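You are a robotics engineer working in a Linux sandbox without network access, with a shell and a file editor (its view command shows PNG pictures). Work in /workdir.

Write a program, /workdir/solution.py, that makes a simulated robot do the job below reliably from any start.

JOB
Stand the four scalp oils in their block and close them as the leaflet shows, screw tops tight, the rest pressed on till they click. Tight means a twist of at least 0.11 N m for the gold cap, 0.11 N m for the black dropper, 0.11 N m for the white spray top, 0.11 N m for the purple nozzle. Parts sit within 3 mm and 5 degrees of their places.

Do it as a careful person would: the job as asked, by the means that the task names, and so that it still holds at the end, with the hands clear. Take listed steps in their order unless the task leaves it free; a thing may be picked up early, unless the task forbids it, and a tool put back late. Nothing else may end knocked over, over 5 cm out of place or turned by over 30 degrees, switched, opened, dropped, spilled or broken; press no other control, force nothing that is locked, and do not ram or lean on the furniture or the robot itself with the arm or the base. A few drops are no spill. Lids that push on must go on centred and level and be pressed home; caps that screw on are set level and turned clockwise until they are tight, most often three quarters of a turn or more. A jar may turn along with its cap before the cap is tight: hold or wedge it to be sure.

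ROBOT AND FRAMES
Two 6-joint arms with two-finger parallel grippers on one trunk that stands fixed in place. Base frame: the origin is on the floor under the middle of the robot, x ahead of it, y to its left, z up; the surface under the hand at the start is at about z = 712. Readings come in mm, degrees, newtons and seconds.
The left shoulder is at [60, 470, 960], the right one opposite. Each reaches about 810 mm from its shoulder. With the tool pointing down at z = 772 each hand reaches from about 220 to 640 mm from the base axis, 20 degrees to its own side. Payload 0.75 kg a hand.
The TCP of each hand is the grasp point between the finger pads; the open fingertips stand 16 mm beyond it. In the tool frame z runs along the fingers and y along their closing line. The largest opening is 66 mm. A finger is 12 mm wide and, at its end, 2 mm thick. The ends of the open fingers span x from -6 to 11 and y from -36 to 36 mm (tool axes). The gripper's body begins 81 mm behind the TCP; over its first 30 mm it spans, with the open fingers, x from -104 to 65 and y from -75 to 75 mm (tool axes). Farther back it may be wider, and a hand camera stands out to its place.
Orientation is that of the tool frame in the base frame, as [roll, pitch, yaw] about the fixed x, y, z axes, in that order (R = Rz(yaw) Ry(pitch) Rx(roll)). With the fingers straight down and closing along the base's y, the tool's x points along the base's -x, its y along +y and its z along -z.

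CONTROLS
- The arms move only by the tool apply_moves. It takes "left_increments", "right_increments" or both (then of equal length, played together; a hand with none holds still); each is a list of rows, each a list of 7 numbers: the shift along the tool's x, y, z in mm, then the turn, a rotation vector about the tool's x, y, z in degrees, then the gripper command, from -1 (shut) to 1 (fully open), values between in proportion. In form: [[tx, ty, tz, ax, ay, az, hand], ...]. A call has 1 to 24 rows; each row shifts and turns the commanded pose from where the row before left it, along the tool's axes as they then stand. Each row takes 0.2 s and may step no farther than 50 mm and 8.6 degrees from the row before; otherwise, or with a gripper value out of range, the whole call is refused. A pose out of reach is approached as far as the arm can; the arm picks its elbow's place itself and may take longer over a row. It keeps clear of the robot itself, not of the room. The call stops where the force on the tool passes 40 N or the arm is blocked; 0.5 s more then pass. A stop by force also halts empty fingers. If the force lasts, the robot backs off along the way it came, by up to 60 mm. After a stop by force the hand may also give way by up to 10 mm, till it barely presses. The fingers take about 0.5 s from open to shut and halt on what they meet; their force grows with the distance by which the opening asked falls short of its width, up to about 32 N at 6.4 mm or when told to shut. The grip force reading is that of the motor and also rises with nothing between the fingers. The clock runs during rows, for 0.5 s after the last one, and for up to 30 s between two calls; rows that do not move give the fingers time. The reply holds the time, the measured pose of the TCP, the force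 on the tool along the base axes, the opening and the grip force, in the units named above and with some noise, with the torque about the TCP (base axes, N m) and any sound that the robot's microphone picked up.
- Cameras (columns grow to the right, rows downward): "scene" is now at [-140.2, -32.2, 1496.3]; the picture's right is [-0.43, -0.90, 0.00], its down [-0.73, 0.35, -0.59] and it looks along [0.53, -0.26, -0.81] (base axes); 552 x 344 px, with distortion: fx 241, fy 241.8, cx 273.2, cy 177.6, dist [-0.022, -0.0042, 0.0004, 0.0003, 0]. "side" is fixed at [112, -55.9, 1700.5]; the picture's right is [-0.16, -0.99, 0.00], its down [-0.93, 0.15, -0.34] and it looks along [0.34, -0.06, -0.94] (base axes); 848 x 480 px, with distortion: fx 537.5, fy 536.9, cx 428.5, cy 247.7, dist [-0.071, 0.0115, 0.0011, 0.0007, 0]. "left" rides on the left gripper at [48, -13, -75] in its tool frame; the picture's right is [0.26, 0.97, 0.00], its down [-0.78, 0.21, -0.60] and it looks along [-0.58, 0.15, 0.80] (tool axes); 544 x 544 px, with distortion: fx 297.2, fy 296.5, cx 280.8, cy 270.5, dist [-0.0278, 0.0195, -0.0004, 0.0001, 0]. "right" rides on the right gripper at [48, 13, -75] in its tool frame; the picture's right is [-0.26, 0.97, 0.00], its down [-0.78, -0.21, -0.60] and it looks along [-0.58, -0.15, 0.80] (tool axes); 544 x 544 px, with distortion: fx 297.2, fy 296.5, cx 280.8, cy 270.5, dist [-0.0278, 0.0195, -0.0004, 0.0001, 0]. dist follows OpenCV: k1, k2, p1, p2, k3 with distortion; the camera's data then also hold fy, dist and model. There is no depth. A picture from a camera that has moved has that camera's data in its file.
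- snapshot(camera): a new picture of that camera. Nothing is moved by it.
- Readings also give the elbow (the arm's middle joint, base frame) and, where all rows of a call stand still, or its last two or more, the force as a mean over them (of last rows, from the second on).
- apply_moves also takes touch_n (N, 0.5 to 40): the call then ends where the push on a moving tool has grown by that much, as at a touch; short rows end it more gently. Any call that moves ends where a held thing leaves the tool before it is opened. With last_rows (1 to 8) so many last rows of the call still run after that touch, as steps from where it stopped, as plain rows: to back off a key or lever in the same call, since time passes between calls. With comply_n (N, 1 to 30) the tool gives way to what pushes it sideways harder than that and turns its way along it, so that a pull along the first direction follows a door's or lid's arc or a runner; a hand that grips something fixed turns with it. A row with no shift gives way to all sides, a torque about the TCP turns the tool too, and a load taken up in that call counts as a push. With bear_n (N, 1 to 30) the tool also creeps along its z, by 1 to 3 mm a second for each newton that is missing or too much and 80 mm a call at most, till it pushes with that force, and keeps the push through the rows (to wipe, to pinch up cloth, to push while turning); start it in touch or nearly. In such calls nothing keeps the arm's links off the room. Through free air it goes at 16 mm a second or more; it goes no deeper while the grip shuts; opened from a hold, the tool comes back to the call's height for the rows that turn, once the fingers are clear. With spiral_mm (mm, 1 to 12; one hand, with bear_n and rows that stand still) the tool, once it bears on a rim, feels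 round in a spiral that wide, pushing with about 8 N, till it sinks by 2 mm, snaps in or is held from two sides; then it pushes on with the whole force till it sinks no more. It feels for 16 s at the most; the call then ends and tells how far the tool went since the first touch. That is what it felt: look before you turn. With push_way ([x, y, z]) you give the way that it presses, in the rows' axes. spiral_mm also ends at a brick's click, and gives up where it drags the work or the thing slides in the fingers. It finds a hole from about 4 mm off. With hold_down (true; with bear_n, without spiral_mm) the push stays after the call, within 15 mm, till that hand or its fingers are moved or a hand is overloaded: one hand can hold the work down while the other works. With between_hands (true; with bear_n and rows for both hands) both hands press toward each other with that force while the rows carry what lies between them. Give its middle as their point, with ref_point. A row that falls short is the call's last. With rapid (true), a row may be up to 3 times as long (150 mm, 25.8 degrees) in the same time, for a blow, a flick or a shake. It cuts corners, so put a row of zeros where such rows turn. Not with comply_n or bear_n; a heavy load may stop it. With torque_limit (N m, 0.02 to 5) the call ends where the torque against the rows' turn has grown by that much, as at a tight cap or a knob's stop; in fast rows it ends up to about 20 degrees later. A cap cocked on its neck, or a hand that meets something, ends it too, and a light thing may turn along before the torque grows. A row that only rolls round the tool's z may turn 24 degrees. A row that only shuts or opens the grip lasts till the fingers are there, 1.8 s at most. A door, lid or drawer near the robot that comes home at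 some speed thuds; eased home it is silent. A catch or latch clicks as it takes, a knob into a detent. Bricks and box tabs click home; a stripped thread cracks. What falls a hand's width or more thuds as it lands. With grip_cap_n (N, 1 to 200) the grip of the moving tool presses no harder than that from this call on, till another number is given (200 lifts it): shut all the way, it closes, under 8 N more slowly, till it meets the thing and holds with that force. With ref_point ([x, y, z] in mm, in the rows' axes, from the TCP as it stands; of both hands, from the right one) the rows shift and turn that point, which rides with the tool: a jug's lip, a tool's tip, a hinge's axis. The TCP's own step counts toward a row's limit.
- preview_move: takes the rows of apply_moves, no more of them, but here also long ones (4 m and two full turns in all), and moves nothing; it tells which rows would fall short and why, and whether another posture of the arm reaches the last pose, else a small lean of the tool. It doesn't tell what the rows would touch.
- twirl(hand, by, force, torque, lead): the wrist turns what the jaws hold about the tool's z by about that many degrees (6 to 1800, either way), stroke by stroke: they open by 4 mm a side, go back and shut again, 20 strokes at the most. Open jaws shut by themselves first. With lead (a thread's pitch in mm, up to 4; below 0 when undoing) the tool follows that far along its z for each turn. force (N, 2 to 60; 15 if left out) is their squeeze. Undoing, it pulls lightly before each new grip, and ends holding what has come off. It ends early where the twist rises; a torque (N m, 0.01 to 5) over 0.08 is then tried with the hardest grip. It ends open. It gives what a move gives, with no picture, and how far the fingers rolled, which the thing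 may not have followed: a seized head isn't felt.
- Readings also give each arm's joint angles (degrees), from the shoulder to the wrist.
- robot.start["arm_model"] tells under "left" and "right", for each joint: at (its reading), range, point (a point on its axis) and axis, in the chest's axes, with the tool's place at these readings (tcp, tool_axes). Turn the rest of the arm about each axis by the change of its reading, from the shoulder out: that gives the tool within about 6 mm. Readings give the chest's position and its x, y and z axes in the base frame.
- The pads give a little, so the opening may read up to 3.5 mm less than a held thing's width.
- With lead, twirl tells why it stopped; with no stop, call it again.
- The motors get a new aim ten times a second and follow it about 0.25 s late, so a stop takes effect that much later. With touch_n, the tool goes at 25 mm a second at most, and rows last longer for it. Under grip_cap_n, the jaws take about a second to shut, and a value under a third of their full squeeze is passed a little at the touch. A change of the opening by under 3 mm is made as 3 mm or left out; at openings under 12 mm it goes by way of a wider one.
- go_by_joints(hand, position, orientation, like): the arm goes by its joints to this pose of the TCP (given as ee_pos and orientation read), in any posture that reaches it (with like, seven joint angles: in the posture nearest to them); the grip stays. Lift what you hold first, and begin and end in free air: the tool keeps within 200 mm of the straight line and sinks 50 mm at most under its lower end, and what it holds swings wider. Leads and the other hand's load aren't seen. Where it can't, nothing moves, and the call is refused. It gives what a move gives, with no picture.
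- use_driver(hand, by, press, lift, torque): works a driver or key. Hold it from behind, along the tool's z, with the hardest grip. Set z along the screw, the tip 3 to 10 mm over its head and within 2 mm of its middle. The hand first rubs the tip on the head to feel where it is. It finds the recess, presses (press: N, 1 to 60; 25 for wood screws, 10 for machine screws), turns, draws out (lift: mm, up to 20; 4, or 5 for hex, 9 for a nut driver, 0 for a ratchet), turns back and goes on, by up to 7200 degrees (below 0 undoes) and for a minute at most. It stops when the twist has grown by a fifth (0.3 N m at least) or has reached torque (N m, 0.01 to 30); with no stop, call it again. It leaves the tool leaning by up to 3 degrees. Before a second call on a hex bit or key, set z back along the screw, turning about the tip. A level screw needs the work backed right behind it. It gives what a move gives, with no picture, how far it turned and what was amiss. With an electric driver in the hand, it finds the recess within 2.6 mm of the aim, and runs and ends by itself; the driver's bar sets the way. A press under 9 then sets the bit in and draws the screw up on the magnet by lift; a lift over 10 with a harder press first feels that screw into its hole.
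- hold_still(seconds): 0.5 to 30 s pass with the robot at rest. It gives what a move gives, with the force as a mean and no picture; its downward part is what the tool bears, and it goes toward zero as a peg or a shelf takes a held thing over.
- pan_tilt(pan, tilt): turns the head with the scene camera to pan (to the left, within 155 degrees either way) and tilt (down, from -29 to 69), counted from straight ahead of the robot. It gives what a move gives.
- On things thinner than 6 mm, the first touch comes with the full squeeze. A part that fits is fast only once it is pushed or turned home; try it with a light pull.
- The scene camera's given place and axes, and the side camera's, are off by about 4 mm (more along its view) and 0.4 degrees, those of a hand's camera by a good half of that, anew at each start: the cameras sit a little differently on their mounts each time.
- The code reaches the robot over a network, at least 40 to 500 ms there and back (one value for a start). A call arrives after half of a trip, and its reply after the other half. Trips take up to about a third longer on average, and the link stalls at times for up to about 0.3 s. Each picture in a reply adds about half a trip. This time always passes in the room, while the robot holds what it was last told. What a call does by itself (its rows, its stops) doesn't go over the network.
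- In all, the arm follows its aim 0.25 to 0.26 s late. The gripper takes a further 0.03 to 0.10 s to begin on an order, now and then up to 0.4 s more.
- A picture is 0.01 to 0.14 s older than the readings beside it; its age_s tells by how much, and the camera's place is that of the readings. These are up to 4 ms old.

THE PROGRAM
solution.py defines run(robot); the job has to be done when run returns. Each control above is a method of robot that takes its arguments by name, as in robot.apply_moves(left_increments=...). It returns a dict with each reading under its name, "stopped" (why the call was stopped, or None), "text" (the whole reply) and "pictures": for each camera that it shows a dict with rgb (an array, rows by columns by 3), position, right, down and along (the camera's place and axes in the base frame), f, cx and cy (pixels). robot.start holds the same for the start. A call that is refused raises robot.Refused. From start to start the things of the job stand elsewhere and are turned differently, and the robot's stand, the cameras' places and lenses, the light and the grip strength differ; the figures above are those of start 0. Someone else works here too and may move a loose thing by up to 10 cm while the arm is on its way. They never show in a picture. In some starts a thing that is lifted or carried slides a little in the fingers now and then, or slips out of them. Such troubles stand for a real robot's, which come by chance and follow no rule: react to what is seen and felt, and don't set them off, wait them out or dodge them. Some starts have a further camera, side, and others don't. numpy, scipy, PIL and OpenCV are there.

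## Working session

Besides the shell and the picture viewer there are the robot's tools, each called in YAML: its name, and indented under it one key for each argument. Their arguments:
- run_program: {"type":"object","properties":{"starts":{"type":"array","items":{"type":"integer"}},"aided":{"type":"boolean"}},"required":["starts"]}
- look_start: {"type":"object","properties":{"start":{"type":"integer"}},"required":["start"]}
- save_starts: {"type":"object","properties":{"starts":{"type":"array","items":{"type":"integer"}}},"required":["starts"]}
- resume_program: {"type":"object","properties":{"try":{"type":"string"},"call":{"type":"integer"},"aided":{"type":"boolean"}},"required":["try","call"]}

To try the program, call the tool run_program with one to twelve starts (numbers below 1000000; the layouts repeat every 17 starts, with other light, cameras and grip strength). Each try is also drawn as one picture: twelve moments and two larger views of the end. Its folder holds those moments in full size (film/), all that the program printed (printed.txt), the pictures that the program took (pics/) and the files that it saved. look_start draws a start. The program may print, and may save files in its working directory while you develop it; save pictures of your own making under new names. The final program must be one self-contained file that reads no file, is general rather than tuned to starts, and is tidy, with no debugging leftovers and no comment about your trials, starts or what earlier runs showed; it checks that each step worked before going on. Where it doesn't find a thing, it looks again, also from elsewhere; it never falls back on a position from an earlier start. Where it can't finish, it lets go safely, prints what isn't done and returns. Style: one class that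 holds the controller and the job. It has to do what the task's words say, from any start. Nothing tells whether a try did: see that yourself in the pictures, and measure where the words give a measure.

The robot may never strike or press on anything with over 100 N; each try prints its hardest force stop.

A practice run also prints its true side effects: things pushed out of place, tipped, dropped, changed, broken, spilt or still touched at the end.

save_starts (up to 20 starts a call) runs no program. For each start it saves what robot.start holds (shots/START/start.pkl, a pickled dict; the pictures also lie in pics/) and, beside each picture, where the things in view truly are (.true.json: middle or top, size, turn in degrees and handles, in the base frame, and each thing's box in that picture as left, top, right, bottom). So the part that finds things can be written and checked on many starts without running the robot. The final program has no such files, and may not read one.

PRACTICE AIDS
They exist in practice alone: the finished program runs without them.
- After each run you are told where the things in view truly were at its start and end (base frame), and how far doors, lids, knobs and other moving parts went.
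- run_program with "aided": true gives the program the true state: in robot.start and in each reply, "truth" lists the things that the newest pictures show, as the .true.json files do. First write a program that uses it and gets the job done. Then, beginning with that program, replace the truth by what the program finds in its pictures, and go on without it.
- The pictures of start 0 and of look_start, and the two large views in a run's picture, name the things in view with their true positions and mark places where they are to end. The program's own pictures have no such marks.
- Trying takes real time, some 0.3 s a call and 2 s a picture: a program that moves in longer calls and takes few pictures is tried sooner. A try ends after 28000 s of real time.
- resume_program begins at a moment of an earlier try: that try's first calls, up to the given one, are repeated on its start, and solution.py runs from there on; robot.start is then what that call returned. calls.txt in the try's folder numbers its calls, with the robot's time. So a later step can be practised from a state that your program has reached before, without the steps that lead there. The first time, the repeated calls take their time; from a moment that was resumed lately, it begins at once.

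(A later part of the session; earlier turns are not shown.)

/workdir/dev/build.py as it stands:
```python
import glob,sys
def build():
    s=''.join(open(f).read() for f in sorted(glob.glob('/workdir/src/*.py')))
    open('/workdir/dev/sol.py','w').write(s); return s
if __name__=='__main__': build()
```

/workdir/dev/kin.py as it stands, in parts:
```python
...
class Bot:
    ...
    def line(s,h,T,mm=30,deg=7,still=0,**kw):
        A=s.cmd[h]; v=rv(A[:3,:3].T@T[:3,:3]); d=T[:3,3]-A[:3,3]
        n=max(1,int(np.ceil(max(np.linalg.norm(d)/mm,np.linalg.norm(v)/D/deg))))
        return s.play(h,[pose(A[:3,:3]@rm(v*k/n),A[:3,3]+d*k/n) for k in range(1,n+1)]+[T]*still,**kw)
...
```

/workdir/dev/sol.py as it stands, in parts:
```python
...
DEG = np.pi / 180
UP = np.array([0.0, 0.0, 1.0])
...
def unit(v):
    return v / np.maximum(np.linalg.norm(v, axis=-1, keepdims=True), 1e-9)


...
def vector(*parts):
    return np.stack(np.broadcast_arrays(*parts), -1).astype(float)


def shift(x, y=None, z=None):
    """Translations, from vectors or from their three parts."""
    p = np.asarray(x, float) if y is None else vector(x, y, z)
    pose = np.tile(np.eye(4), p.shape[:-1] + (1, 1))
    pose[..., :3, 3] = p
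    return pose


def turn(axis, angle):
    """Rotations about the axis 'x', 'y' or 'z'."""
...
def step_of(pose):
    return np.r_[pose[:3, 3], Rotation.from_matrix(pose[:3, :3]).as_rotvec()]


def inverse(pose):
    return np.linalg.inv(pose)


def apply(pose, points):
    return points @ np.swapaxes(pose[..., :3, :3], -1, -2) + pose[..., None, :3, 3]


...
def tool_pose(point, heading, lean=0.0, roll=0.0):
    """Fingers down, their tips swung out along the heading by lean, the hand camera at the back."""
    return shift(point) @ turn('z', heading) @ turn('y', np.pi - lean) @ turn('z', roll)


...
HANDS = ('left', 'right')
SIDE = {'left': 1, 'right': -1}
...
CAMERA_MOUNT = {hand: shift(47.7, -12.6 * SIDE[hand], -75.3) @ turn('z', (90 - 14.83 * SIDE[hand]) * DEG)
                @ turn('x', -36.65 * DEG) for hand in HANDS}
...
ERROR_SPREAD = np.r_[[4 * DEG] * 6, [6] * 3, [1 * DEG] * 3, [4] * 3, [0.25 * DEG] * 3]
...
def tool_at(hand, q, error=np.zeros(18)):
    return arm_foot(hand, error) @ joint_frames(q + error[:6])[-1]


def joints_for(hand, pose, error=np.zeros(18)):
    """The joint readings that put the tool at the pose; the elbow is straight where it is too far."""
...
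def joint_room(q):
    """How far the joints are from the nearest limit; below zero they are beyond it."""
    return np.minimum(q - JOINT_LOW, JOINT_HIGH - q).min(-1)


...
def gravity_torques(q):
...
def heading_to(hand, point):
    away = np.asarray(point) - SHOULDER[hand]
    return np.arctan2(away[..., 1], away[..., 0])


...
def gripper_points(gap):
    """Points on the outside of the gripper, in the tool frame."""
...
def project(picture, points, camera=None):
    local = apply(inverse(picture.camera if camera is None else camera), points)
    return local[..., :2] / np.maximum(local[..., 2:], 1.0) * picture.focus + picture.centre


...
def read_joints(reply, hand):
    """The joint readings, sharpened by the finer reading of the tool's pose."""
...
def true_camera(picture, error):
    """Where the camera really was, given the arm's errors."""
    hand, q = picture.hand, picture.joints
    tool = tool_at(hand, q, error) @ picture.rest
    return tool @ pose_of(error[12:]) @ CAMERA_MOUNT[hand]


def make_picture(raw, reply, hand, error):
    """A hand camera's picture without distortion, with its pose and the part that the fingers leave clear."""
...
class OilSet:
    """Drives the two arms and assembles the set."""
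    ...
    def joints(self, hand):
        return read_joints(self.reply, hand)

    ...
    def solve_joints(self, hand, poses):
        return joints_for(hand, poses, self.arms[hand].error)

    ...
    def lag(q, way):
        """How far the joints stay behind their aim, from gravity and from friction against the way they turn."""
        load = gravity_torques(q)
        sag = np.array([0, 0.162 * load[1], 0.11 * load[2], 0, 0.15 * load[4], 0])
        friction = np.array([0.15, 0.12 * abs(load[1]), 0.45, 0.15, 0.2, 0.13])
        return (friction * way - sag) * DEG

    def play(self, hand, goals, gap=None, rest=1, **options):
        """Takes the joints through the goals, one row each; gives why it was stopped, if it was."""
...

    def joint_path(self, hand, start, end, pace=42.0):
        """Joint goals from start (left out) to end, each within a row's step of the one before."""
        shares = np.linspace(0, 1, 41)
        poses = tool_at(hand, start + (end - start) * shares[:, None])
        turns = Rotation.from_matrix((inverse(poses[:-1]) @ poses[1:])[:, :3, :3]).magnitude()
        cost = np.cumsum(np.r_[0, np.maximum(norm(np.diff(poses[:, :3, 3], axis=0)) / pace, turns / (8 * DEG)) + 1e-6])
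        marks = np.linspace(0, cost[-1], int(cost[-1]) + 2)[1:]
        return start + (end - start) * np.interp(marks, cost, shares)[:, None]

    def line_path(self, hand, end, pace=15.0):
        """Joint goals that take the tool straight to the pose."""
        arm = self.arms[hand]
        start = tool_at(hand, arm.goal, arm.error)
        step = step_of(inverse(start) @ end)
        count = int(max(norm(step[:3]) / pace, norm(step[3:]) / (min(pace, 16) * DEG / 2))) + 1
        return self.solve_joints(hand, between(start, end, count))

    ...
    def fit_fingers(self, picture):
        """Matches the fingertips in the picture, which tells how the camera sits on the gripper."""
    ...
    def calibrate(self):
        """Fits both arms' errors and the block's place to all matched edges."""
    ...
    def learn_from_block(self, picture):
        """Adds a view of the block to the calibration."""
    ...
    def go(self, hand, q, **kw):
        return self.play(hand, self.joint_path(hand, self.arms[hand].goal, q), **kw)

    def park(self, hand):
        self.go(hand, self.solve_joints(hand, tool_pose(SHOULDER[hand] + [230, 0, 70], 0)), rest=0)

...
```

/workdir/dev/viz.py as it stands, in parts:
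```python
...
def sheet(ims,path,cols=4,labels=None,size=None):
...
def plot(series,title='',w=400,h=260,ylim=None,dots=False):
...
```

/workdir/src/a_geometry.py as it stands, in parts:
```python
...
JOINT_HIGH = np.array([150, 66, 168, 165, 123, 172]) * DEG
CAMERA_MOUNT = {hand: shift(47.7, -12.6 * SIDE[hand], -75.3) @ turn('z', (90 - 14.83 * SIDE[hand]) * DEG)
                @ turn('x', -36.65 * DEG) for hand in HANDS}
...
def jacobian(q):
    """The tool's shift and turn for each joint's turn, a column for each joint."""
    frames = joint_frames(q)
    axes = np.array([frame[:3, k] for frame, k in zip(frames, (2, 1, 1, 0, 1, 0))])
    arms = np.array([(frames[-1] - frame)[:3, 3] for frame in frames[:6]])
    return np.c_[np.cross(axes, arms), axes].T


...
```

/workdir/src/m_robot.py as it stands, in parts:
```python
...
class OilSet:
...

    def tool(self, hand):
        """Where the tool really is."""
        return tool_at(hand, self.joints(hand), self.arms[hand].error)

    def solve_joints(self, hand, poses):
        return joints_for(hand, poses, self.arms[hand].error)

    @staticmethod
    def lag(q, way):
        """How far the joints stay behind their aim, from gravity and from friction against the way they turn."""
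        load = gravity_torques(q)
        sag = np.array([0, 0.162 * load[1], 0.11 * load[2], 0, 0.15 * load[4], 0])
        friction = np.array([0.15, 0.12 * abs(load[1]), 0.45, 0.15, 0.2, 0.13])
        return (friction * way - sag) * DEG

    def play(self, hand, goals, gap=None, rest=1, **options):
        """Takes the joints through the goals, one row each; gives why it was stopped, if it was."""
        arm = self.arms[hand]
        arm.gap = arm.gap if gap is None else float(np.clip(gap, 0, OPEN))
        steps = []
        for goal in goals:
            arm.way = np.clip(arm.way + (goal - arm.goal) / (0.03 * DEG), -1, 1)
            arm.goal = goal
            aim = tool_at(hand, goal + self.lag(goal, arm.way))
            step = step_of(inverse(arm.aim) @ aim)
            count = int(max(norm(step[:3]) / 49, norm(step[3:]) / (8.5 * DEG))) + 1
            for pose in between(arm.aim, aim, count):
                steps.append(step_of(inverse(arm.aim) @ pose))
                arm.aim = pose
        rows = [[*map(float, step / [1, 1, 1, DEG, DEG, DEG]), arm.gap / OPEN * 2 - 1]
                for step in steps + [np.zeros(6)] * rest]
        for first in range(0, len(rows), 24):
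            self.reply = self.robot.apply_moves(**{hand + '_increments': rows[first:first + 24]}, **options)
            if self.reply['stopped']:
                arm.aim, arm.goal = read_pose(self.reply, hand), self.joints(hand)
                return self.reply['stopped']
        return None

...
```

```bash
cd /workdir; cat > tmp/t4.py <<'E'
import sys,time; sys.path.insert(0,'dev')
import sol
from sol import *
import pickle,viz
np.set_printoptions(precision=2,suppress=True,linewidth=200)
L=pickle.load(open('runs/008_start5/log.pkl','rb')); L5=pickle.load(open('runs/005_start5/log.pkl','rb'))
G=pickle.load(open('tmp/true5.pkl','rb')); print(len(G))
U=np.r_[[DEG]*6,1,1,1,[DEG]*3,1,1,1,[DEG]*3]
s=OilSet(Record(start=L[0]['reply']))
for l in L:
    p=make_picture(l['raw'],l['reply'],l['hand'],s.arms[l['hand']].error)
    if not s.arms[l['hand']].fingers: s.fit_fingers(p)
    s.learn_from_block(p)
def ev():
    W=shift(446,90,746)@inverse(s.block)
    for h in HANDS:
        out=[]
        for c,r,T0,T,_ in G:
            if c!=h: continue
            q=read_joints(r,h); E=W@true_camera(Record(hand=h,joints=q,rest=inverse(tool_at(h,q))@T0@inverse(CAMERA_MOUNT[h])),s.arms[h].error)
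            P=T@[0,0,150,1]; out.append(np.r_[(E@inverse(T)@P-P)[:3],step_of(E@inverse(T))[3:]/DEG])
        out=np.array(out); print(h,len(out),out.mean(0),out.std(0),abs(out).max(0)); print('   ',s.arms[h].error/U)
ev()
E0=ERROR_SPREAD.copy()
for k in (2,4,8):
    sol.ERROR_SPREAD[:]=E0*k; print(k,s.calibrate()); ev()
E
python3 tmp/t4.py
```

```text
34
left 20 [-1.76  0.28 -1.21 -0.07 -0.66 -0.05] [0.39 0.2  0.61 0.03 0.08 0.04] [2.43 0.57 2.03 0.13 0.77 0.13]
    [ 0.95  0.11  0.33 -3.1  -0.7  -3.39 -0.01  3.47  2.   -0.2   0.04  0.06 -0.94 -0.65  7.93 -0.05  0.19 -0.01]
right 14 [-1.24 -0.36 -0.99  0.01 -0.58 -0.03] [0.39 0.18 0.36 0.05 0.13 0.03] [1.73 0.6  1.62 0.14 0.81 0.06]
    [-1.11  0.38 -0.16  4.09 -0.63 -6.82  0.02 -3.47  2.79  0.41  0.13 -0.07  2.42 -0.12 -2.45 -0.1   0.09  0.01]
2 0.1544906701280283
left 20 [-1.73  0.28 -1.22 -0.06 -0.64 -0.05] [0.39 0.2  0.6  0.03 0.09 0.04] [2.39 0.58 2.02 0.14 0.76 0.13]
    [ 0.92  0.09  0.34 -3.1  -0.71 -3.37  0.05  3.59  2.22 -0.19  0.07  0.07 -0.99 -0.68  8.08 -0.06  0.2  -0.03]
right 14 [-1.11 -0.38 -0.95  0.01 -0.53 -0.02] [0.4  0.18 0.35 0.05 0.14 0.03] [1.62 0.62 1.58 0.13 0.78 0.05]
    [-1.12  0.43 -0.18  4.09 -0.63 -6.81 -0.02 -3.61  3.18  0.43  0.15 -0.06  2.43 -0.11 -2.49 -0.1   0.09  0.03]
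4 0.15323229071049677
left 20 [-1.72  0.27 -1.21 -0.06 -0.64 -0.05] [0.38 0.2  0.59 0.04 0.09 0.04] [2.37 0.58 2.01 0.14 0.76 0.13]
    [ 0.81  0.08  0.34 -3.1  -0.71 -3.36  0.45  3.58  2.32 -0.19  0.09  0.13 -1.   -0.69  8.12 -0.06  0.2  -0.04]
right 14 [-1.07 -0.38 -0.94  0.01 -0.51 -0.02] [0.41 0.18 0.35 0.05 0.14 0.03] [1.58 0.63 1.56 0.13 0.77 0.05]
    [-1.22  0.45 -0.18  4.09 -0.63 -6.81 -0.36 -3.69  3.31  0.44  0.16 -0.01  2.43 -0.11 -2.5  -0.11  0.09  0.03]
8 0.1524186011147965
left 20 [-1.72  0.27 -1.21 -0.06 -0.63 -0.05] [0.38 0.2  0.59 0.04 0.09 0.04] [2.37 0.58 2.01 0.15 0.75 0.13]
    [-0.03  0.08  0.34 -3.1  -0.71 -3.36  3.44  3.41  2.34 -0.18  0.09  0.61 -1.01 -0.69  8.14 -0.06  0.2  -0.04]
right 14 [-1.05 -0.38 -0.93  0.01 -0.51 -0.02] [0.41 0.18 0.35 0.05 0.14 0.03] [1.57 0.63 1.55 0.13 0.76 0.05]
    [-1.98  0.45 -0.18  4.09 -0.63 -6.81 -3.07 -3.85  3.35  0.44  0.16  0.41  2.43 -0.11 -2.5  -0.11  0.09  0.03]
```

```bash
cd /workdir; python3 - <<'E'
s=open('src/m_robot.py').read()
s=s.replace('''    def joint_path(''','''    def take_aim(self, hand):
        """Sets the commanded pose anew; it is unknown at the start and after the robot has acted by itself."""
        arm = self.arms[hand]
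        arm.goal, arm.way = self.joints(hand), np.zeros(6)
        arm.aim = tool_at(hand, arm.goal + self.lag(arm.goal, arm.way))
        self.reply = self.robot.go_by_joints(
            hand=hand, position=arm.aim[:3, 3].tolist(), like=list(self.reply[hand + '_joint angles']),
            orientation=Rotation.from_matrix(arm.aim[:3, :3]).as_euler('xyz', degrees=True).tolist())

    def joint_path(''')
open('src/m_robot.py','w').write(s)
E
cat > solution.py <<'E'
import sys,pickle,time; sys.path.insert(0,'/workdir/dev')
from sol import *
def run(robot):
    s=OilSet(robot); M=[]
    for h in HANDS: s.take_aim(h); s.park(h)
    for h in HANDS:
        rng=np.random.default_rng(1+SIDE[h])
        for k in range(30):
            while True:
                pt=np.array([rng.uniform(280,520),SIDE[h]*rng.uniform(-150,400),920]); T=tool_pose(pt,heading_to(h,pt)+rng.uniform(-.7,.7),rng.uniform(-20,50)*DEG,rng.uniform(-2,2))
                q=s.solve_joints(h,T)
                if joint_room(q)>0 and (k%2 or q[2]<70*DEG) and joint_room(s.solve_joints(h,shift(0,0,-30)@T))>0 and apply(T,gripper_points(66))[:,2].min()>885: break
            s.go(h,q,rest=0); a=s.arms[h]
            def rec(tag): M.append(dict(h=h,k=k,tag=tag,t=s.reply['time_s'],goal=a.goal.copy(),q=s.joints(h),way=a.way.copy(),aim=a.aim.copy(),f=s.reply[h+'_ft_force'],m=s.reply[h+'_torque']))
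            rec('go'); s.play(h,[],rest=1); rec('rest')
            if k%6==5: s.take_aim(h); rec('aim')
            for i in range(3):
                a.way=np.clip((a.goal-s.joints(h))/(.05*DEG),-1,1); s.play(h,[a.goal],rest=0); rec('fix')
            s.play(h,s.line_path(h,shift(0,0,-30)@T,8),rest=0); rec('down')
            s.play(h,s.line_path(h,T,8),rest=0); rec('up')
            a.way=a.way*0; s.play(h,[a.goal],rest=0); rec('mid')
            if k<4: s.reply=robot.hold_still(seconds=8); rec('hold')
        s.park(h)
    pickle.dump(M,open('M.pkl','wb'))
E
python3 dev/build.py
```

```text
(no output)
```

run_program:
  starts: [5,22]
  aided: true

```text
start 5: the program ran to its end; ended at 787 s after 505 calls; force stops 0; side effects: none; picture: runs/009_start5/film.png
truly, at the start (base frame, mm): brown square bottle middle [444.0, 304.0, 752.0], turned 31.0 degrees; blue square bottle middle [570.0, 216.0, 752.0], turned 146.0 degrees; green square bottle middle [618.0, 338.0, 760.0], turned -14.0 degrees; pink square bottle middle [317.0, 157.0, 762.0], turned -107.0 degrees; roller ball plug middle [409.0, -142.0, 795.0], turned 13.0 degrees; gold cap middle [590.0, 107.0, 724.0], turned -65.0 degrees; black dropper middle [422.0, -196.0, 787.0], turned 13.0 degrees; white spray top middle [435.0, -249.0, 776.0], turned 13.0 degrees; clear spray cover middle [313.0, 62.0, 724.0], turned 140.0 degrees; purple nozzle middle [290.0, -161.0, 723.0], turned -65.0 degrees; red tip cap middle [530.0, -261.0, 719.0], turned 71.0 degrees; dropper stand middle [422.0, -196.0, 752.0], turned -77.0 degrees; marble bottle block middle [446.0, 90.0, 729.0], turned -90.0 degrees; brass leg middle [296.0, -400.0, 765.0], turned 0.0 degrees; brass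 leg middle [296.0, -450.0, 765.0], turned 0.0 degrees
truly, at the end (base frame, mm): brown square bottle middle [444.0, 304.0, 752.0], turned 31.0 degrees; blue square bottle middle [570.0, 216.0, 752.0], turned 146.0 degrees; green square bottle middle [618.0, 338.0, 760.0], turned -14.0 degrees; pink square bottle middle [317.0, 157.0, 762.0], turned -107.0 degrees; roller ball plug middle [409.0, -142.0, 795.0], turned 13.0 degrees; gold cap middle [590.0, 107.0, 724.0], turned -65.0 degrees; black dropper middle [422.0, -196.0, 787.0], turned 13.0 degrees; white spray top middle [435.0, -249.0, 776.0], turned 13.0 degrees; clear spray cover middle [313.0, 62.0, 724.0], turned 140.0 degrees; purple nozzle middle [290.0, -161.0, 723.0], turned -65.0 degrees; red tip cap middle [530.0, -261.0, 719.0], turned 71.0 degrees; brass leg middle [296.0, -450.0, 765.0], turned 0.0 degrees; brass leg middle [296.0, -500.0, 765.0], turned 0.0 degrees; brass leg middle [296.0, -400.0, 765.0], turned 0.0 degrees; brass leg middle [296.0, -550.0, 765.0], turned 0.0 degrees; leg block middle [296.0, -475.0, 722.0], turned -90.0 degrees

start 22: the program ran to its end; ended at 846 s after 505 calls; force stops 0; side effects: none; picture: runs/009_start22/film.png
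truly, at the start (base frame, mm): brown square bottle middle [444.0, 304.0, 752.0], turned 31.0 degrees; blue square bottle middle [570.0, 216.0, 752.0], turned 146.0 degrees; green square bottle middle [618.0, 338.0, 760.0], turned -14.0 degrees; pink square bottle middle [317.0, 157.0, 762.0], turned -107.0 degrees; roller ball plug middle [409.0, -142.0, 795.0], turned 13.0 degrees; gold cap middle [590.0, 107.0, 724.0], turned -65.0 degrees; black dropper middle [422.0, -196.0, 787.0], turned 13.0 degrees; white spray top middle [435.0, -249.0, 776.0], turned 13.0 degrees; clear spray cover middle [313.0, 62.0, 724.0], turned 140.0 degrees; purple nozzle middle [290.0, -161.0, 723.0], turned -65.0 degrees; red tip cap middle [530.0, -261.0, 719.0], turned 71.0 degrees; dropper stand middle [422.0, -196.0, 752.0], turned -77.0 degrees; marble bottle block middle [446.0, 90.0, 729.0], turned -90.0 degrees; brass leg middle [296.0, -400.0, 765.0], turned 0.0 degrees; brass leg middle [296.0, -450.0, 765.0], turned 0.0 degrees
truly, at the end (base frame, mm): brown square bottle middle [444.0, 304.0, 752.0], turned 31.0 degrees; blue square bottle middle [570.0, 216.0, 752.0], turned 146.0 degrees; green square bottle middle [618.0, 338.0, 760.0], turned -14.0 degrees; pink square bottle middle [317.0, 157.0, 762.0], turned -107.0 degrees; roller ball plug middle [409.0, -142.0, 795.0], turned 13.0 degrees; gold cap middle [590.0, 107.0, 724.0], turned -65.0 degrees; black dropper middle [422.0, -196.0, 787.0], turned 13.0 degrees; white spray top middle [435.0, -249.0, 776.0], turned 13.0 degrees; clear spray cover middle [313.0, 62.0, 724.0], turned 140.0 degrees; purple nozzle middle [290.0, -161.0, 723.0], turned -65.0 degrees; red tip cap middle [530.0, -261.0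, 719.0], turned 71.0 degrees; brass leg middle [296.0, -450.0, 765.0], turned 0.0 degrees; brass leg middle [296.0, -500.0, 765.0], turned 0.0 degrees; brass leg middle [296.0, -400.0, 765.0], turned 0.0 degrees; brass leg middle [296.0, -550.0, 765.0], turned 0.0 degrees; leg block middle [296.0, -475.0, 722.0], turned -90.0 degrees
```

```bash
cd /workdir; cat > tmp/t3.py <<'E'
import sys,time; sys.path.insert(0,'dev')
from sol import *
import pickle,viz
np.set_printoptions(precision=2,suppress=True,linewidth=200)
M=[dict(m,s=s) for s in (5,22) for m in pickle.load(open(f'runs/009_start{s}/M.pkl','rb'))]
for lo,hi in((20,50),(50,70),(70,180)):
  for tag in('go','rest','fix','down','up','mid','hold'):
    E=np.array([np.r_[(turn('z',-m['goal'][0])@(tool_at(m['h'],m['q'])-tool_at(m['h'],m['goal'])))[:3,3],(m['q']-m['goal'])/DEG] for m in M if m['tag']==tag and lo<=m['goal'][2]/DEG<hi])
    if len(E): print(lo,tag.ljust(4),str(len(E)).ljust(3),E.mean(0),E.std(0))
ims=[]
for j in range(6):
    ser=[]
    for s in (5,22):
      for w in (-1,1):
        S=[m for m in M if m['tag'] in('rest','down','up') and m['way'][j]==w and m['s']==s]
        ser.append(([gravity_torques(m['q'])[j] if j else gravity_torques(m['q'])[1] for m in S],[(m['q']-joints_for(m['h'],m['aim']))[j]/DEG for m in S]))
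    ims.append(viz.plot(ser,'joint %d'%j,500,330,dots=True))
viz.sheet(ims,'tmp/a.png',3)
E
python3 tmp/t3.py
```

```text
20 go   28  [-0.58  0.15 -0.73  0.01 -0.11  0.32 -0.01 -0.08 -0.01] [0.96 2.51 1.48 0.25 0.45 0.99 0.17 0.55 0.23]
20 rest 28  [-0.3   0.1  -0.6   0.01 -0.02  0.14 -0.03 -0.    0.03] [0.91 2.27 1.37 0.23 0.48 1.   0.19 0.57 0.21]
20 fix  84  [-0.09 -0.12 -0.13 -0.    0.02 -0.03 -0.04  0.06  0.05] [0.74 0.69 1.39 0.08 0.27 0.57 0.2  0.34 0.25]
20 down 18  [-0.35 -0.27  0.2  -0.01 -0.06  0.05 -0.1   0.05  0.06] [0.74 0.54 2.24 0.04 0.25 0.56 0.22 0.39 0.22]
20 up   28  [-0.07  0.12  0.6   0.02 -0.06 -0.01 -0.03  0.05  0.04] [0.55 0.69 1.62 0.05 0.28 0.57 0.18 0.38 0.18]
20 mid  28  [-0.17  0.11  0.83  0.01 -0.1   0.02 -0.01  0.03  0.05] [0.63 0.7  2.18 0.06 0.29 0.53 0.14 0.33 0.15]
20 hold 4   [-0.49 -0.29 -0.3  -0.02 -0.15  0.35 -0.02 -0.19 -0.  ] [0.61 0.27 2.29 0.04 0.23 0.4  0.06 0.34 0.13]
50 go   42  [-0.65  0.81 -0.08  0.08 -0.12  0.2  -0.01 -0.06  0.07] [1.02 2.23 1.1  0.24 0.26 0.48 0.15 0.36 0.23]
50 rest 42  [-0.47  0.87  0.13  0.09 -0.08  0.1  -0.01  0.01  0.06] [0.97 2.15 1.12 0.23 0.28 0.47 0.14 0.31 0.17]
50 fix  126 [-0.28  0.18  0.11  0.02 -0.06  0.08 -0.02 -0.01 -0.02] [0.67 0.96 1.08 0.1  0.13 0.26 0.13 0.21 0.14]
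50 down 48  [-0.76  0.15 -0.6   0.01 -0.01  0.11  0.01  0.07  0.02] [0.6  0.6  0.72 0.06 0.19 0.33 0.15 0.25 0.17]
50 up   42  [-0.43  0.23  0.76  0.02 -0.14  0.09  0.    0.03 -0.03] [0.77 0.69 0.83 0.06 0.19 0.35 0.18 0.23 0.16]
50 mid  42  [-0.16  0.16  1.1   0.01 -0.2   0.15  0.   -0.1  -0.04] [0.82 0.66 1.07 0.06 0.19 0.33 0.15 0.21 0.15]
50 hold 6   [-0.75 -0.07  1.66 -0.02 -0.36  0.34  0.05 -0.11 -0.09] [0.64 0.33 0.9  0.03 0.15 0.22 0.16 0.22 0.16]
70 go   50  [-0.41 -0.28 -0.5  -0.02  0.06 -0.01  0.02  0.13 -0.03] [0.86 1.54 1.13 0.24 0.24 0.26 0.35 0.3  0.37]
70 rest 50  [-0.85 -0.22 -0.7  -0.03 -0.02  0.16  0.03  0.01 -0.  ] [0.84 1.5  1.16 0.23 0.23 0.24 0.31 0.27 0.36]
70 fix  150 [-0.28  0.02 -0.31  0.    0.01  0.05  0.02  0.   -0.03] [0.6  0.7  0.83 0.1  0.13 0.14 0.19 0.17 0.22]
70 down 54  [-0.91 -0.01 -0.56 -0.   -0.06  0.17 -0.04 -0.    0.07] [0.56 0.55 0.73 0.07 0.13 0.19 0.27 0.21 0.35]
70 up   50  [-0.67  0.16 -0.63  0.02 -0.02  0.14  0.04 -0.04 -0.06] [0.65 0.66 0.79 0.08 0.14 0.18 0.29 0.2  0.27]
70 mid  50  [-0.49  0.11 -0.05  0.02 -0.07  0.1  -0.01 -0.02 -0.02] [0.67 0.61 0.8  0.08 0.13 0.18 0.23 0.16 0.27]
70 hold 6   [-0.54 -0.03 -0.18  0.04 -0.05  0.09 -0.13  0.01 -0.06] [0.33 0.39 0.89 0.07 0.13 0.1  0.14 0.18 0.18]
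```

View /workdir/tmp/a.png

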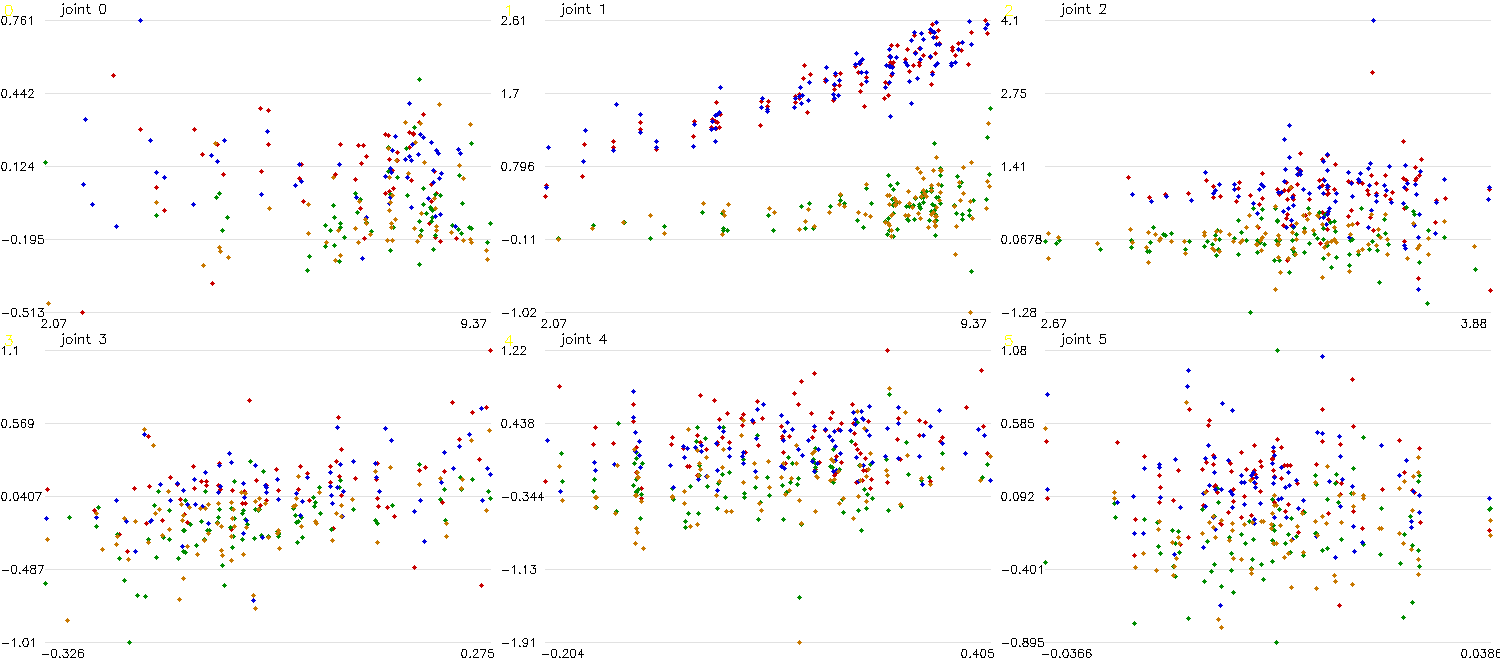

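```bash
cd /workdir; cat > tmp/t3.py <<'E'
import sys,time; sys.path.insert(0,'dev')
from sol import *
import pickle,viz
np.set_printoptions(precision=3,suppress=True,linewidth=200)
M=[dict(m,s=s) for s in (5,22) for m in pickle.load(open(f'runs/009_start{s}/M.pkl','rb'))]
for j in range(6):
    S=[m for m in M if m['tag'] in('down','up') and abs(m['way'][j])==1 and m['goal'][2]>45*DEG]
    G=np.array([gravity_torques(m['q'])[j] for m in S]); w=np.array([m['way'][j] for m in S]); y=np.array([(joints_for(m['h'],m['aim'])-m['q'])[j]/DEG for m in S])
    A=np.c_[np.ones(len(G)),G,w,w*abs(G)]
    if j in(0,5): A=A[:,[0,2]]
    if j in(2,): A=A[:,[1,3]]
    c=np.linalg.lstsq(A,y,rcond=None)[0]; print(j,len(S),c,(A@c-y).std())
E
python3 tmp/t3.py
cat > dev/dv.py <<'E'
"""dev helpers on top of sol"""
import sys,time,pickle,glob,os; sys.path.insert(0,'/workdir/dev')
import sol
from sol import *
import viz
np.set_printoptions(precision=2,suppress=True,linewidth=200)
U=np.r_[[DEG]*6,1,1,1,[DEG]*3,1,1,1,[DEG]*3]
def calib(L):
    s=OilSet(Record(start=L[0]['reply']))
    for l in L:
        if l['tag']!='block': continue
        p=make_picture(l['raw'],l['reply'],l['hand'],s.arms[l['hand']].error)
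        if not s.arms[l['hand']].fingers: s.fit_fingers(p)
        s.learn_from_block(p)
    return s
def old(L): return [dict(hand=l['cam'],raw=l['pic'],reply=l['read'],tag=l['tag'],truth=l['truth']) for l in L if l['cam'] in HANDS]
def truths(L):
    tr={}
    for l in L:
        for t in l['truth'] or []: tr[t['name']]=t
    return tr
def rectify(p,O,U,V,ur,vr,z=6,grid=5,gamma=1.):
    u=np.arange(ur[0],ur[1],1/z);v=np.arange(vr[0],vr[1],1/z); uu,vv=np.meshgrid(u,v)
    m=project(p,np.array(O)+uu[...,None]*np.array(U)+vv[...,None]*np.array(V)).astype(np.float32)
    im=cv2.remap(((p.rgb/255.)**gamma*255).astype(np.uint8),m[...,0],m[...,1],cv2.INTER_CUBIC); ov=im.copy()
    for a in range(int(np.ceil(ur[0]/grid))*grid,int(ur[1]),grid):
        x=int(round((a-ur[0])*z)); cv2.line(ov,(x,0),(x,im.shape[0]),(0,255,255) if a else (255,0,0))
        if a%10==0: cv2.putText(im,str(a),(x+1,im.shape[0]-4),0,.35,(255,255,255))
    for a in range(int(np.ceil(vr[0]/grid))*grid,int(vr[1]),grid):
        y=int(round((a-vr[0])*z)); cv2.line(ov,(0,y),(im.shape[1],y),(0,255,255) if a else (255,0,0))
        if a%10==0: cv2.putText(im,str(a),(0,y-1),0,.35,(255,255,255))
    return cv2.addWeighted(im,.8,ov,.2,0)
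E
cat > tmp/t5.py <<'E'
import sys; sys.path.insert(0,'dev')
from dv import *
s=calib(pickle.load(open('runs/008_start5/log.pkl','rb'))); L=old(pickle.load(open('runs/005_start5/log.pkl','rb'))); tr=truths(L)
W=shift(446,90,746)@inverse(s.block); pickle.dump(({h:s.arms[h].error for h in HANDS},W),open('tmp/c5.pkl','wb'))
ims=[]
for l in L:
    if 'bottle' not in l['tag']: continue
    p=make_picture(l['raw'],l['reply'],l['hand'],s.arms[l['hand']].error); p.camera=W@p.camera; t=tr[l['tag']]; O=np.array([*t['centre'][:2],712]); d=p.camera[:3,3]-O-[0,0,80]
    u=unit(np.cross(UP,d)); el=np.degrees(np.arcsin(unit(d)[2])); 
    if el<50: ims.append(rectify(p,O,u,-UP,(-35,35),(-115,-35),6)); print(l['tag'],el)
viz.sheet(ims,'tmp/a.png',4)
E
python3 tmp/t5.py
```

```text
0 95 [-0.012  0.146] 0.07874265554371673
1 214 [ 0.024 -0.157  0.194  0.089] 0.16707395964922903
2 214 [-0.144  0.129] 0.3044884374257065
3 162 [-0.002 -0.718  0.112 -0.082] 0.23468844116914714
4 214 [ 0.003 -0.297  0.207  0.053] 0.24125846971799872
5 193 [-0.001  0.141] 0.2694979797732675
brown square bottle 34.04817369419188
brown square bottle 48.665853249645856
blue square bottle 33.09341081877414
blue square bottle 48.45191969527916
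green square bottle 33.55969246753519
green square bottle 49.48805125108846
pink square bottle 36.294136728993536
```

View /workdir/tmp/a.png

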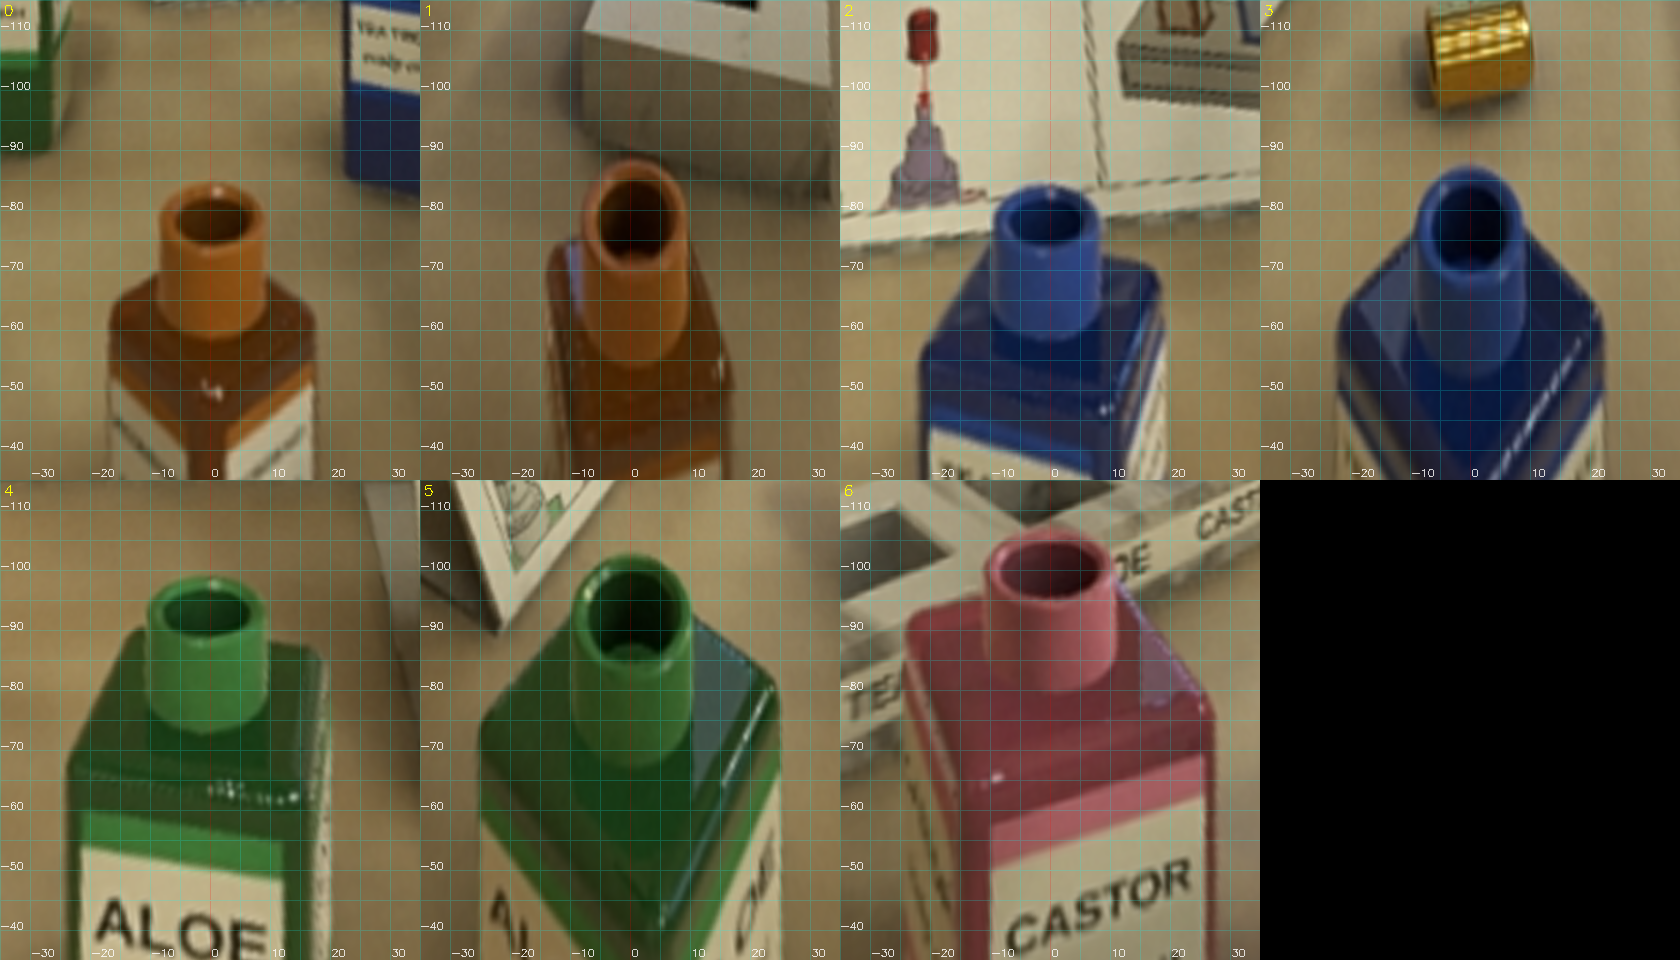

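```bash
cd /workdir; python3 - <<'E'
s=open('src/m_robot.py').read()
a=s.index("    @staticmethod\n    def lag"); b=s.index("    def play(")
s=s[:a]+'''    @staticmethod
    def lag(q, way, push=(0, 0, 0)):
        """How far the aim must lead the joints: for gravity, the tool's push (N) and friction."""
        load = gravity_torques(q) - jacobian(q)[:3].T @ push / 1000
        return JOINT_FRICTION * way + JOINT_GIVE * (GEAR_LOSS * np.abs(load) * way - load)

'''+s[b:]
s=s.replace("def play(self, hand, goals, gap=None, rest=1, **options):","def play(self, hand, goals, gap=None, rest=1, pushes=None, **options):")
s=s.replace("        for goal in goals:\n","        for goal, push in zip(goals, np.zeros((len(goals), 3)) if pushes is None else pushes):\n")
s=s.replace("aim = tool_at(hand, goal + self.lag(goal, arm.way))","aim = tool_at(hand, goal + self.lag(goal, arm.way, push))")
open('src/m_robot.py','w').write(s)
s=open('src/a_geometry.py').read()
s=s.replace("CAMERA_MOUNT = {","""JOINT_GIVE = np.array([0.15, 0.154, 0.144, 0.7, 0.3, 0.7]) * DEG  # per N m
JOINT_FRICTION = np.array([0.15, 0.19, 0.17, 0.11, 0.21, 0.14]) * DEG
GEAR_LOSS = np.array([0.3, 0.58, 0.55, 0.0, 0.2, 0.0])  # friction that grows with the load
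CAMERA_MOUNT = {""")
open('src/a_geometry.py','w').write(s)
E
python3 dev/build.py; cat > tmp/t5.py <<'E'
import sys; sys.path.insert(0,'dev')
from dv import *
L=old(pickle.load(open('runs/005_start5/log.pkl','rb'))); tr=truths(L); err,W=pickle.load(open('tmp/c5.pkl','rb'))
ims=[]
for l in L:
    if 'bottle' in l['tag'] or l['tag']=='block': continue
    p=make_picture(l['raw'],l['reply'],l['hand'],err[l['hand']]); p.camera=W@p.camera; t=tr[l['tag']]; O=np.array([*t['centre'][:2],792 if t['centre'][2]>760 else 712.]); d=p.camera[:3,3]-O-[0,0,15]
    a=UP
    if t['tilt']>45:
        y=np.radians(t['yaw']-90); tl=np.radians(t['tilt']); a=np.array([np.cos(y)*np.sin(tl),np.sin(y)*np.sin(tl),np.cos(tl)]); O=np.array(t['centre'])-a*t['size'][2]/2; d=p.camera[:3,3]-O
    u=unit(np.cross(a,d)); el=np.degrees(np.arcsin(unit(d)@a)); 
    if abs(el)<46: ims.append(rectify(p,O,u,-a,(-20,20),(-55,15),7,gamma=.6 if 'black' in l['tag'] else 1)); print(l['tag'],el)
viz.sheet(ims,'tmp/a.png',6)
E
python3 tmp/t5.py
```

```text
gold cap 32.44910493118656
clear spray cover 42.456324119723334
roller ball plug 40.337584922636076
black dropper 39.098901253737246
white spray top 36.75438338963935
purple nozzle 7.217915388758648
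purple nozzle 25.19553895897381
purple nozzle 2.057808277824207
purple nozzle -12.846101772543474
red tip cap -14.855440190107508
red tip cap -33.905223172626975
red tip cap -18.88639246225903
red tip cap 11.374345440936299
```

View /workdir/tmp/a.png

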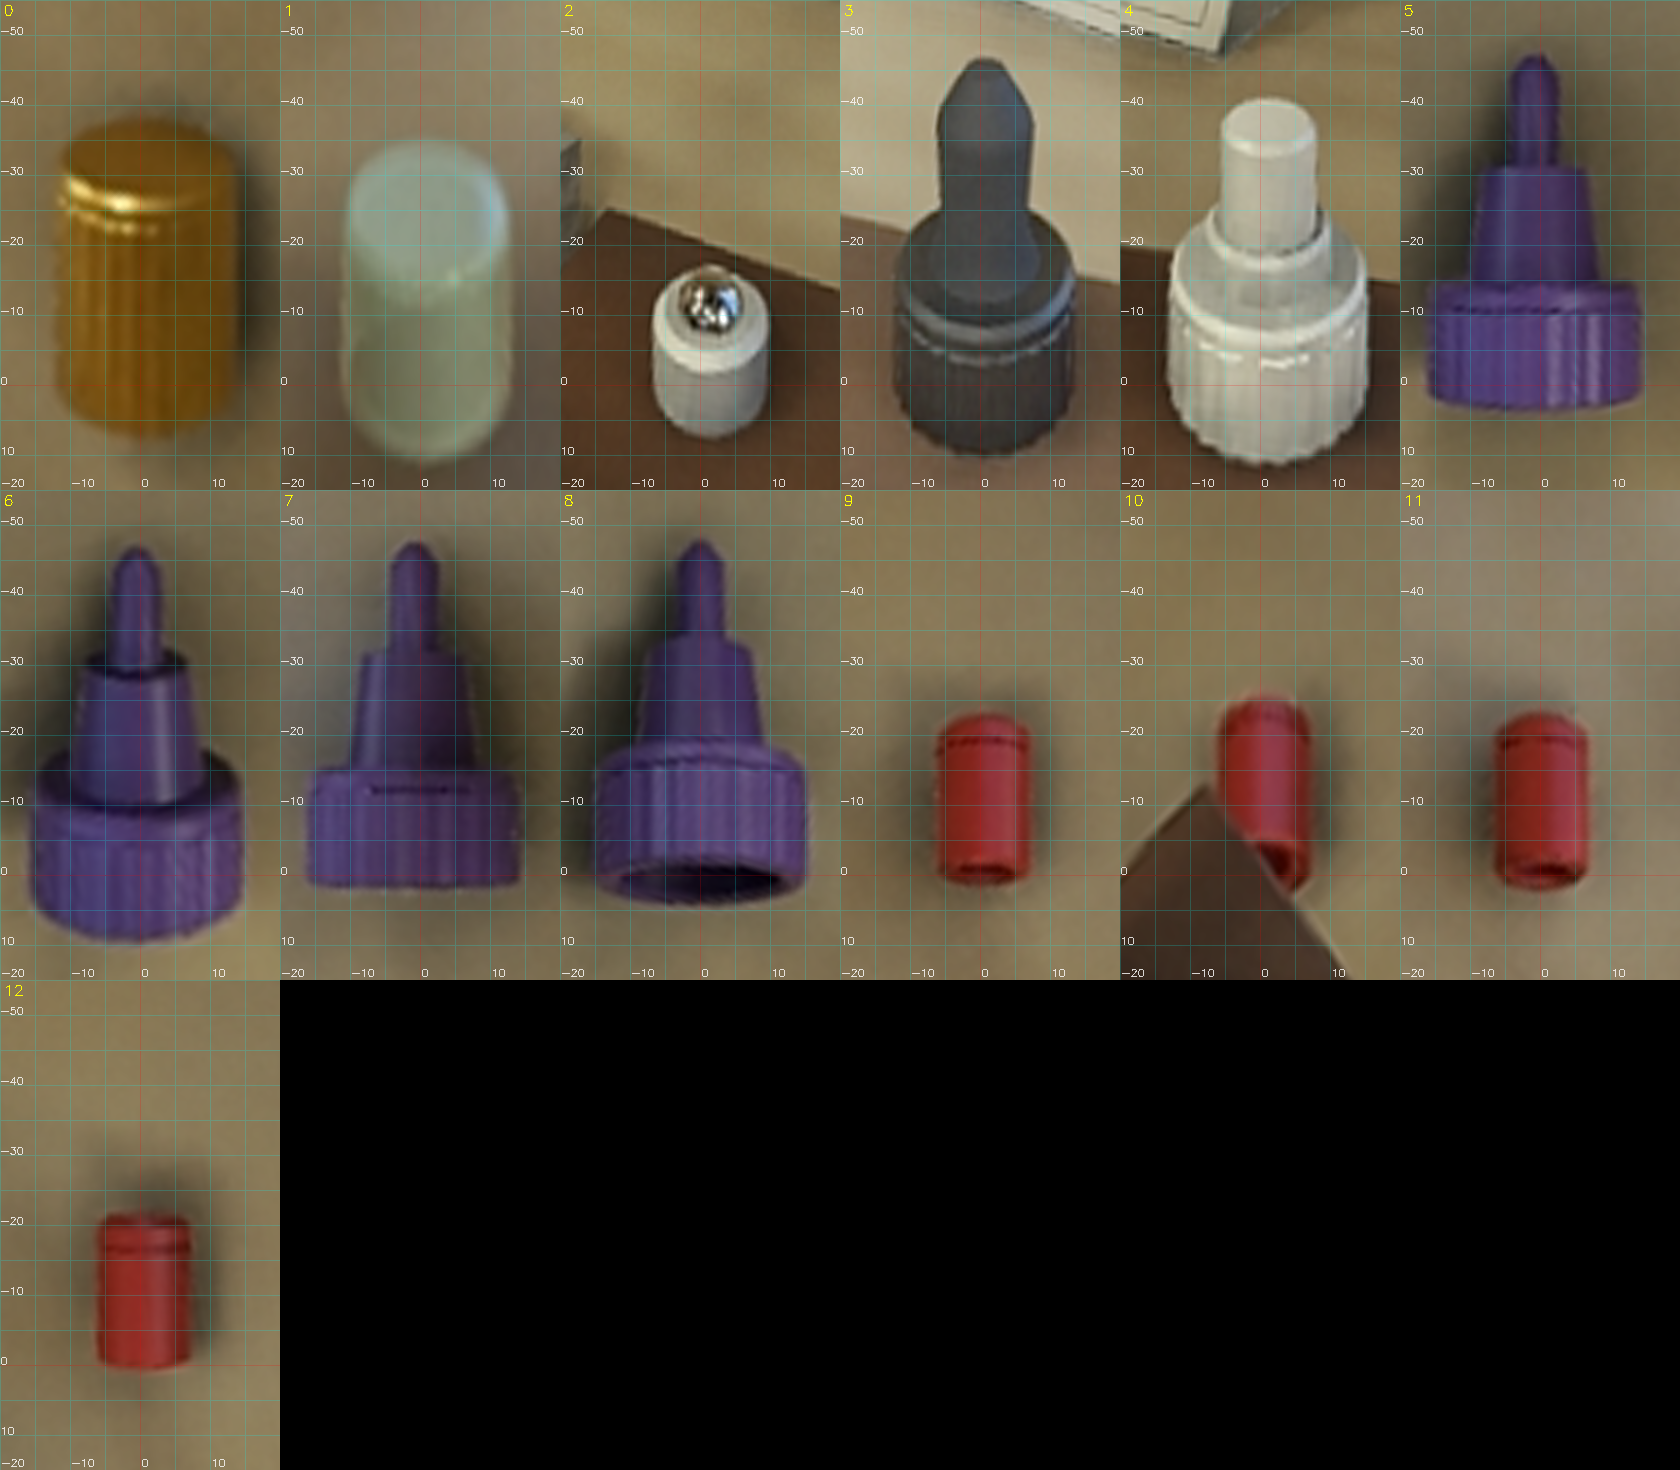

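```bash
cd /workdir; cat > tmp/t5.py <<'E'
import sys; sys.path.insert(0,'dev')
from dv import *
L=old(pickle.load(open('runs/007_start5/log.pkl','rb'))); err,W=pickle.load(open('tmp/c5.pkl','rb'))
ims=[]
for l in L:
    if l['tag']!='plat': continue
    p=make_picture(l['raw'],l['reply'],l['hand'],err[l['hand']]); p.camera=W@p.camera
    im=((p.rgb/255.)**.6*255).astype(np.uint8)
    for (x,z),c in {(170,830):(255,0,0),(140,830):(0,255,0),(200,712):(0,0,255),(170,780):(255,255,0)}.items():
        P=vector(x,np.arange(-600,600,12.),z); ok=apply(inverse(p.camera),P)[:,2]>20
        for u in project(p,P[ok]).round().astype(int): cv2.circle(im,tuple(map(int,u)),1,c,-1)
    ims.append(im); print(p.camera[:3,3])
viz.sheet(ims,'tmp/a.png',3,size=500)
E
python3 tmp/t5.py
```

```text
[ 349.34   99.34 1017.88]
[ 333.05  209.6  1015.3 ]
[ 317.27  317.83 1033.64]
[ 348.8   -90.37 1030.14]
[ 341.41 -200.78 1025.34]
[ 323.09 -327.92 1048.39]
```

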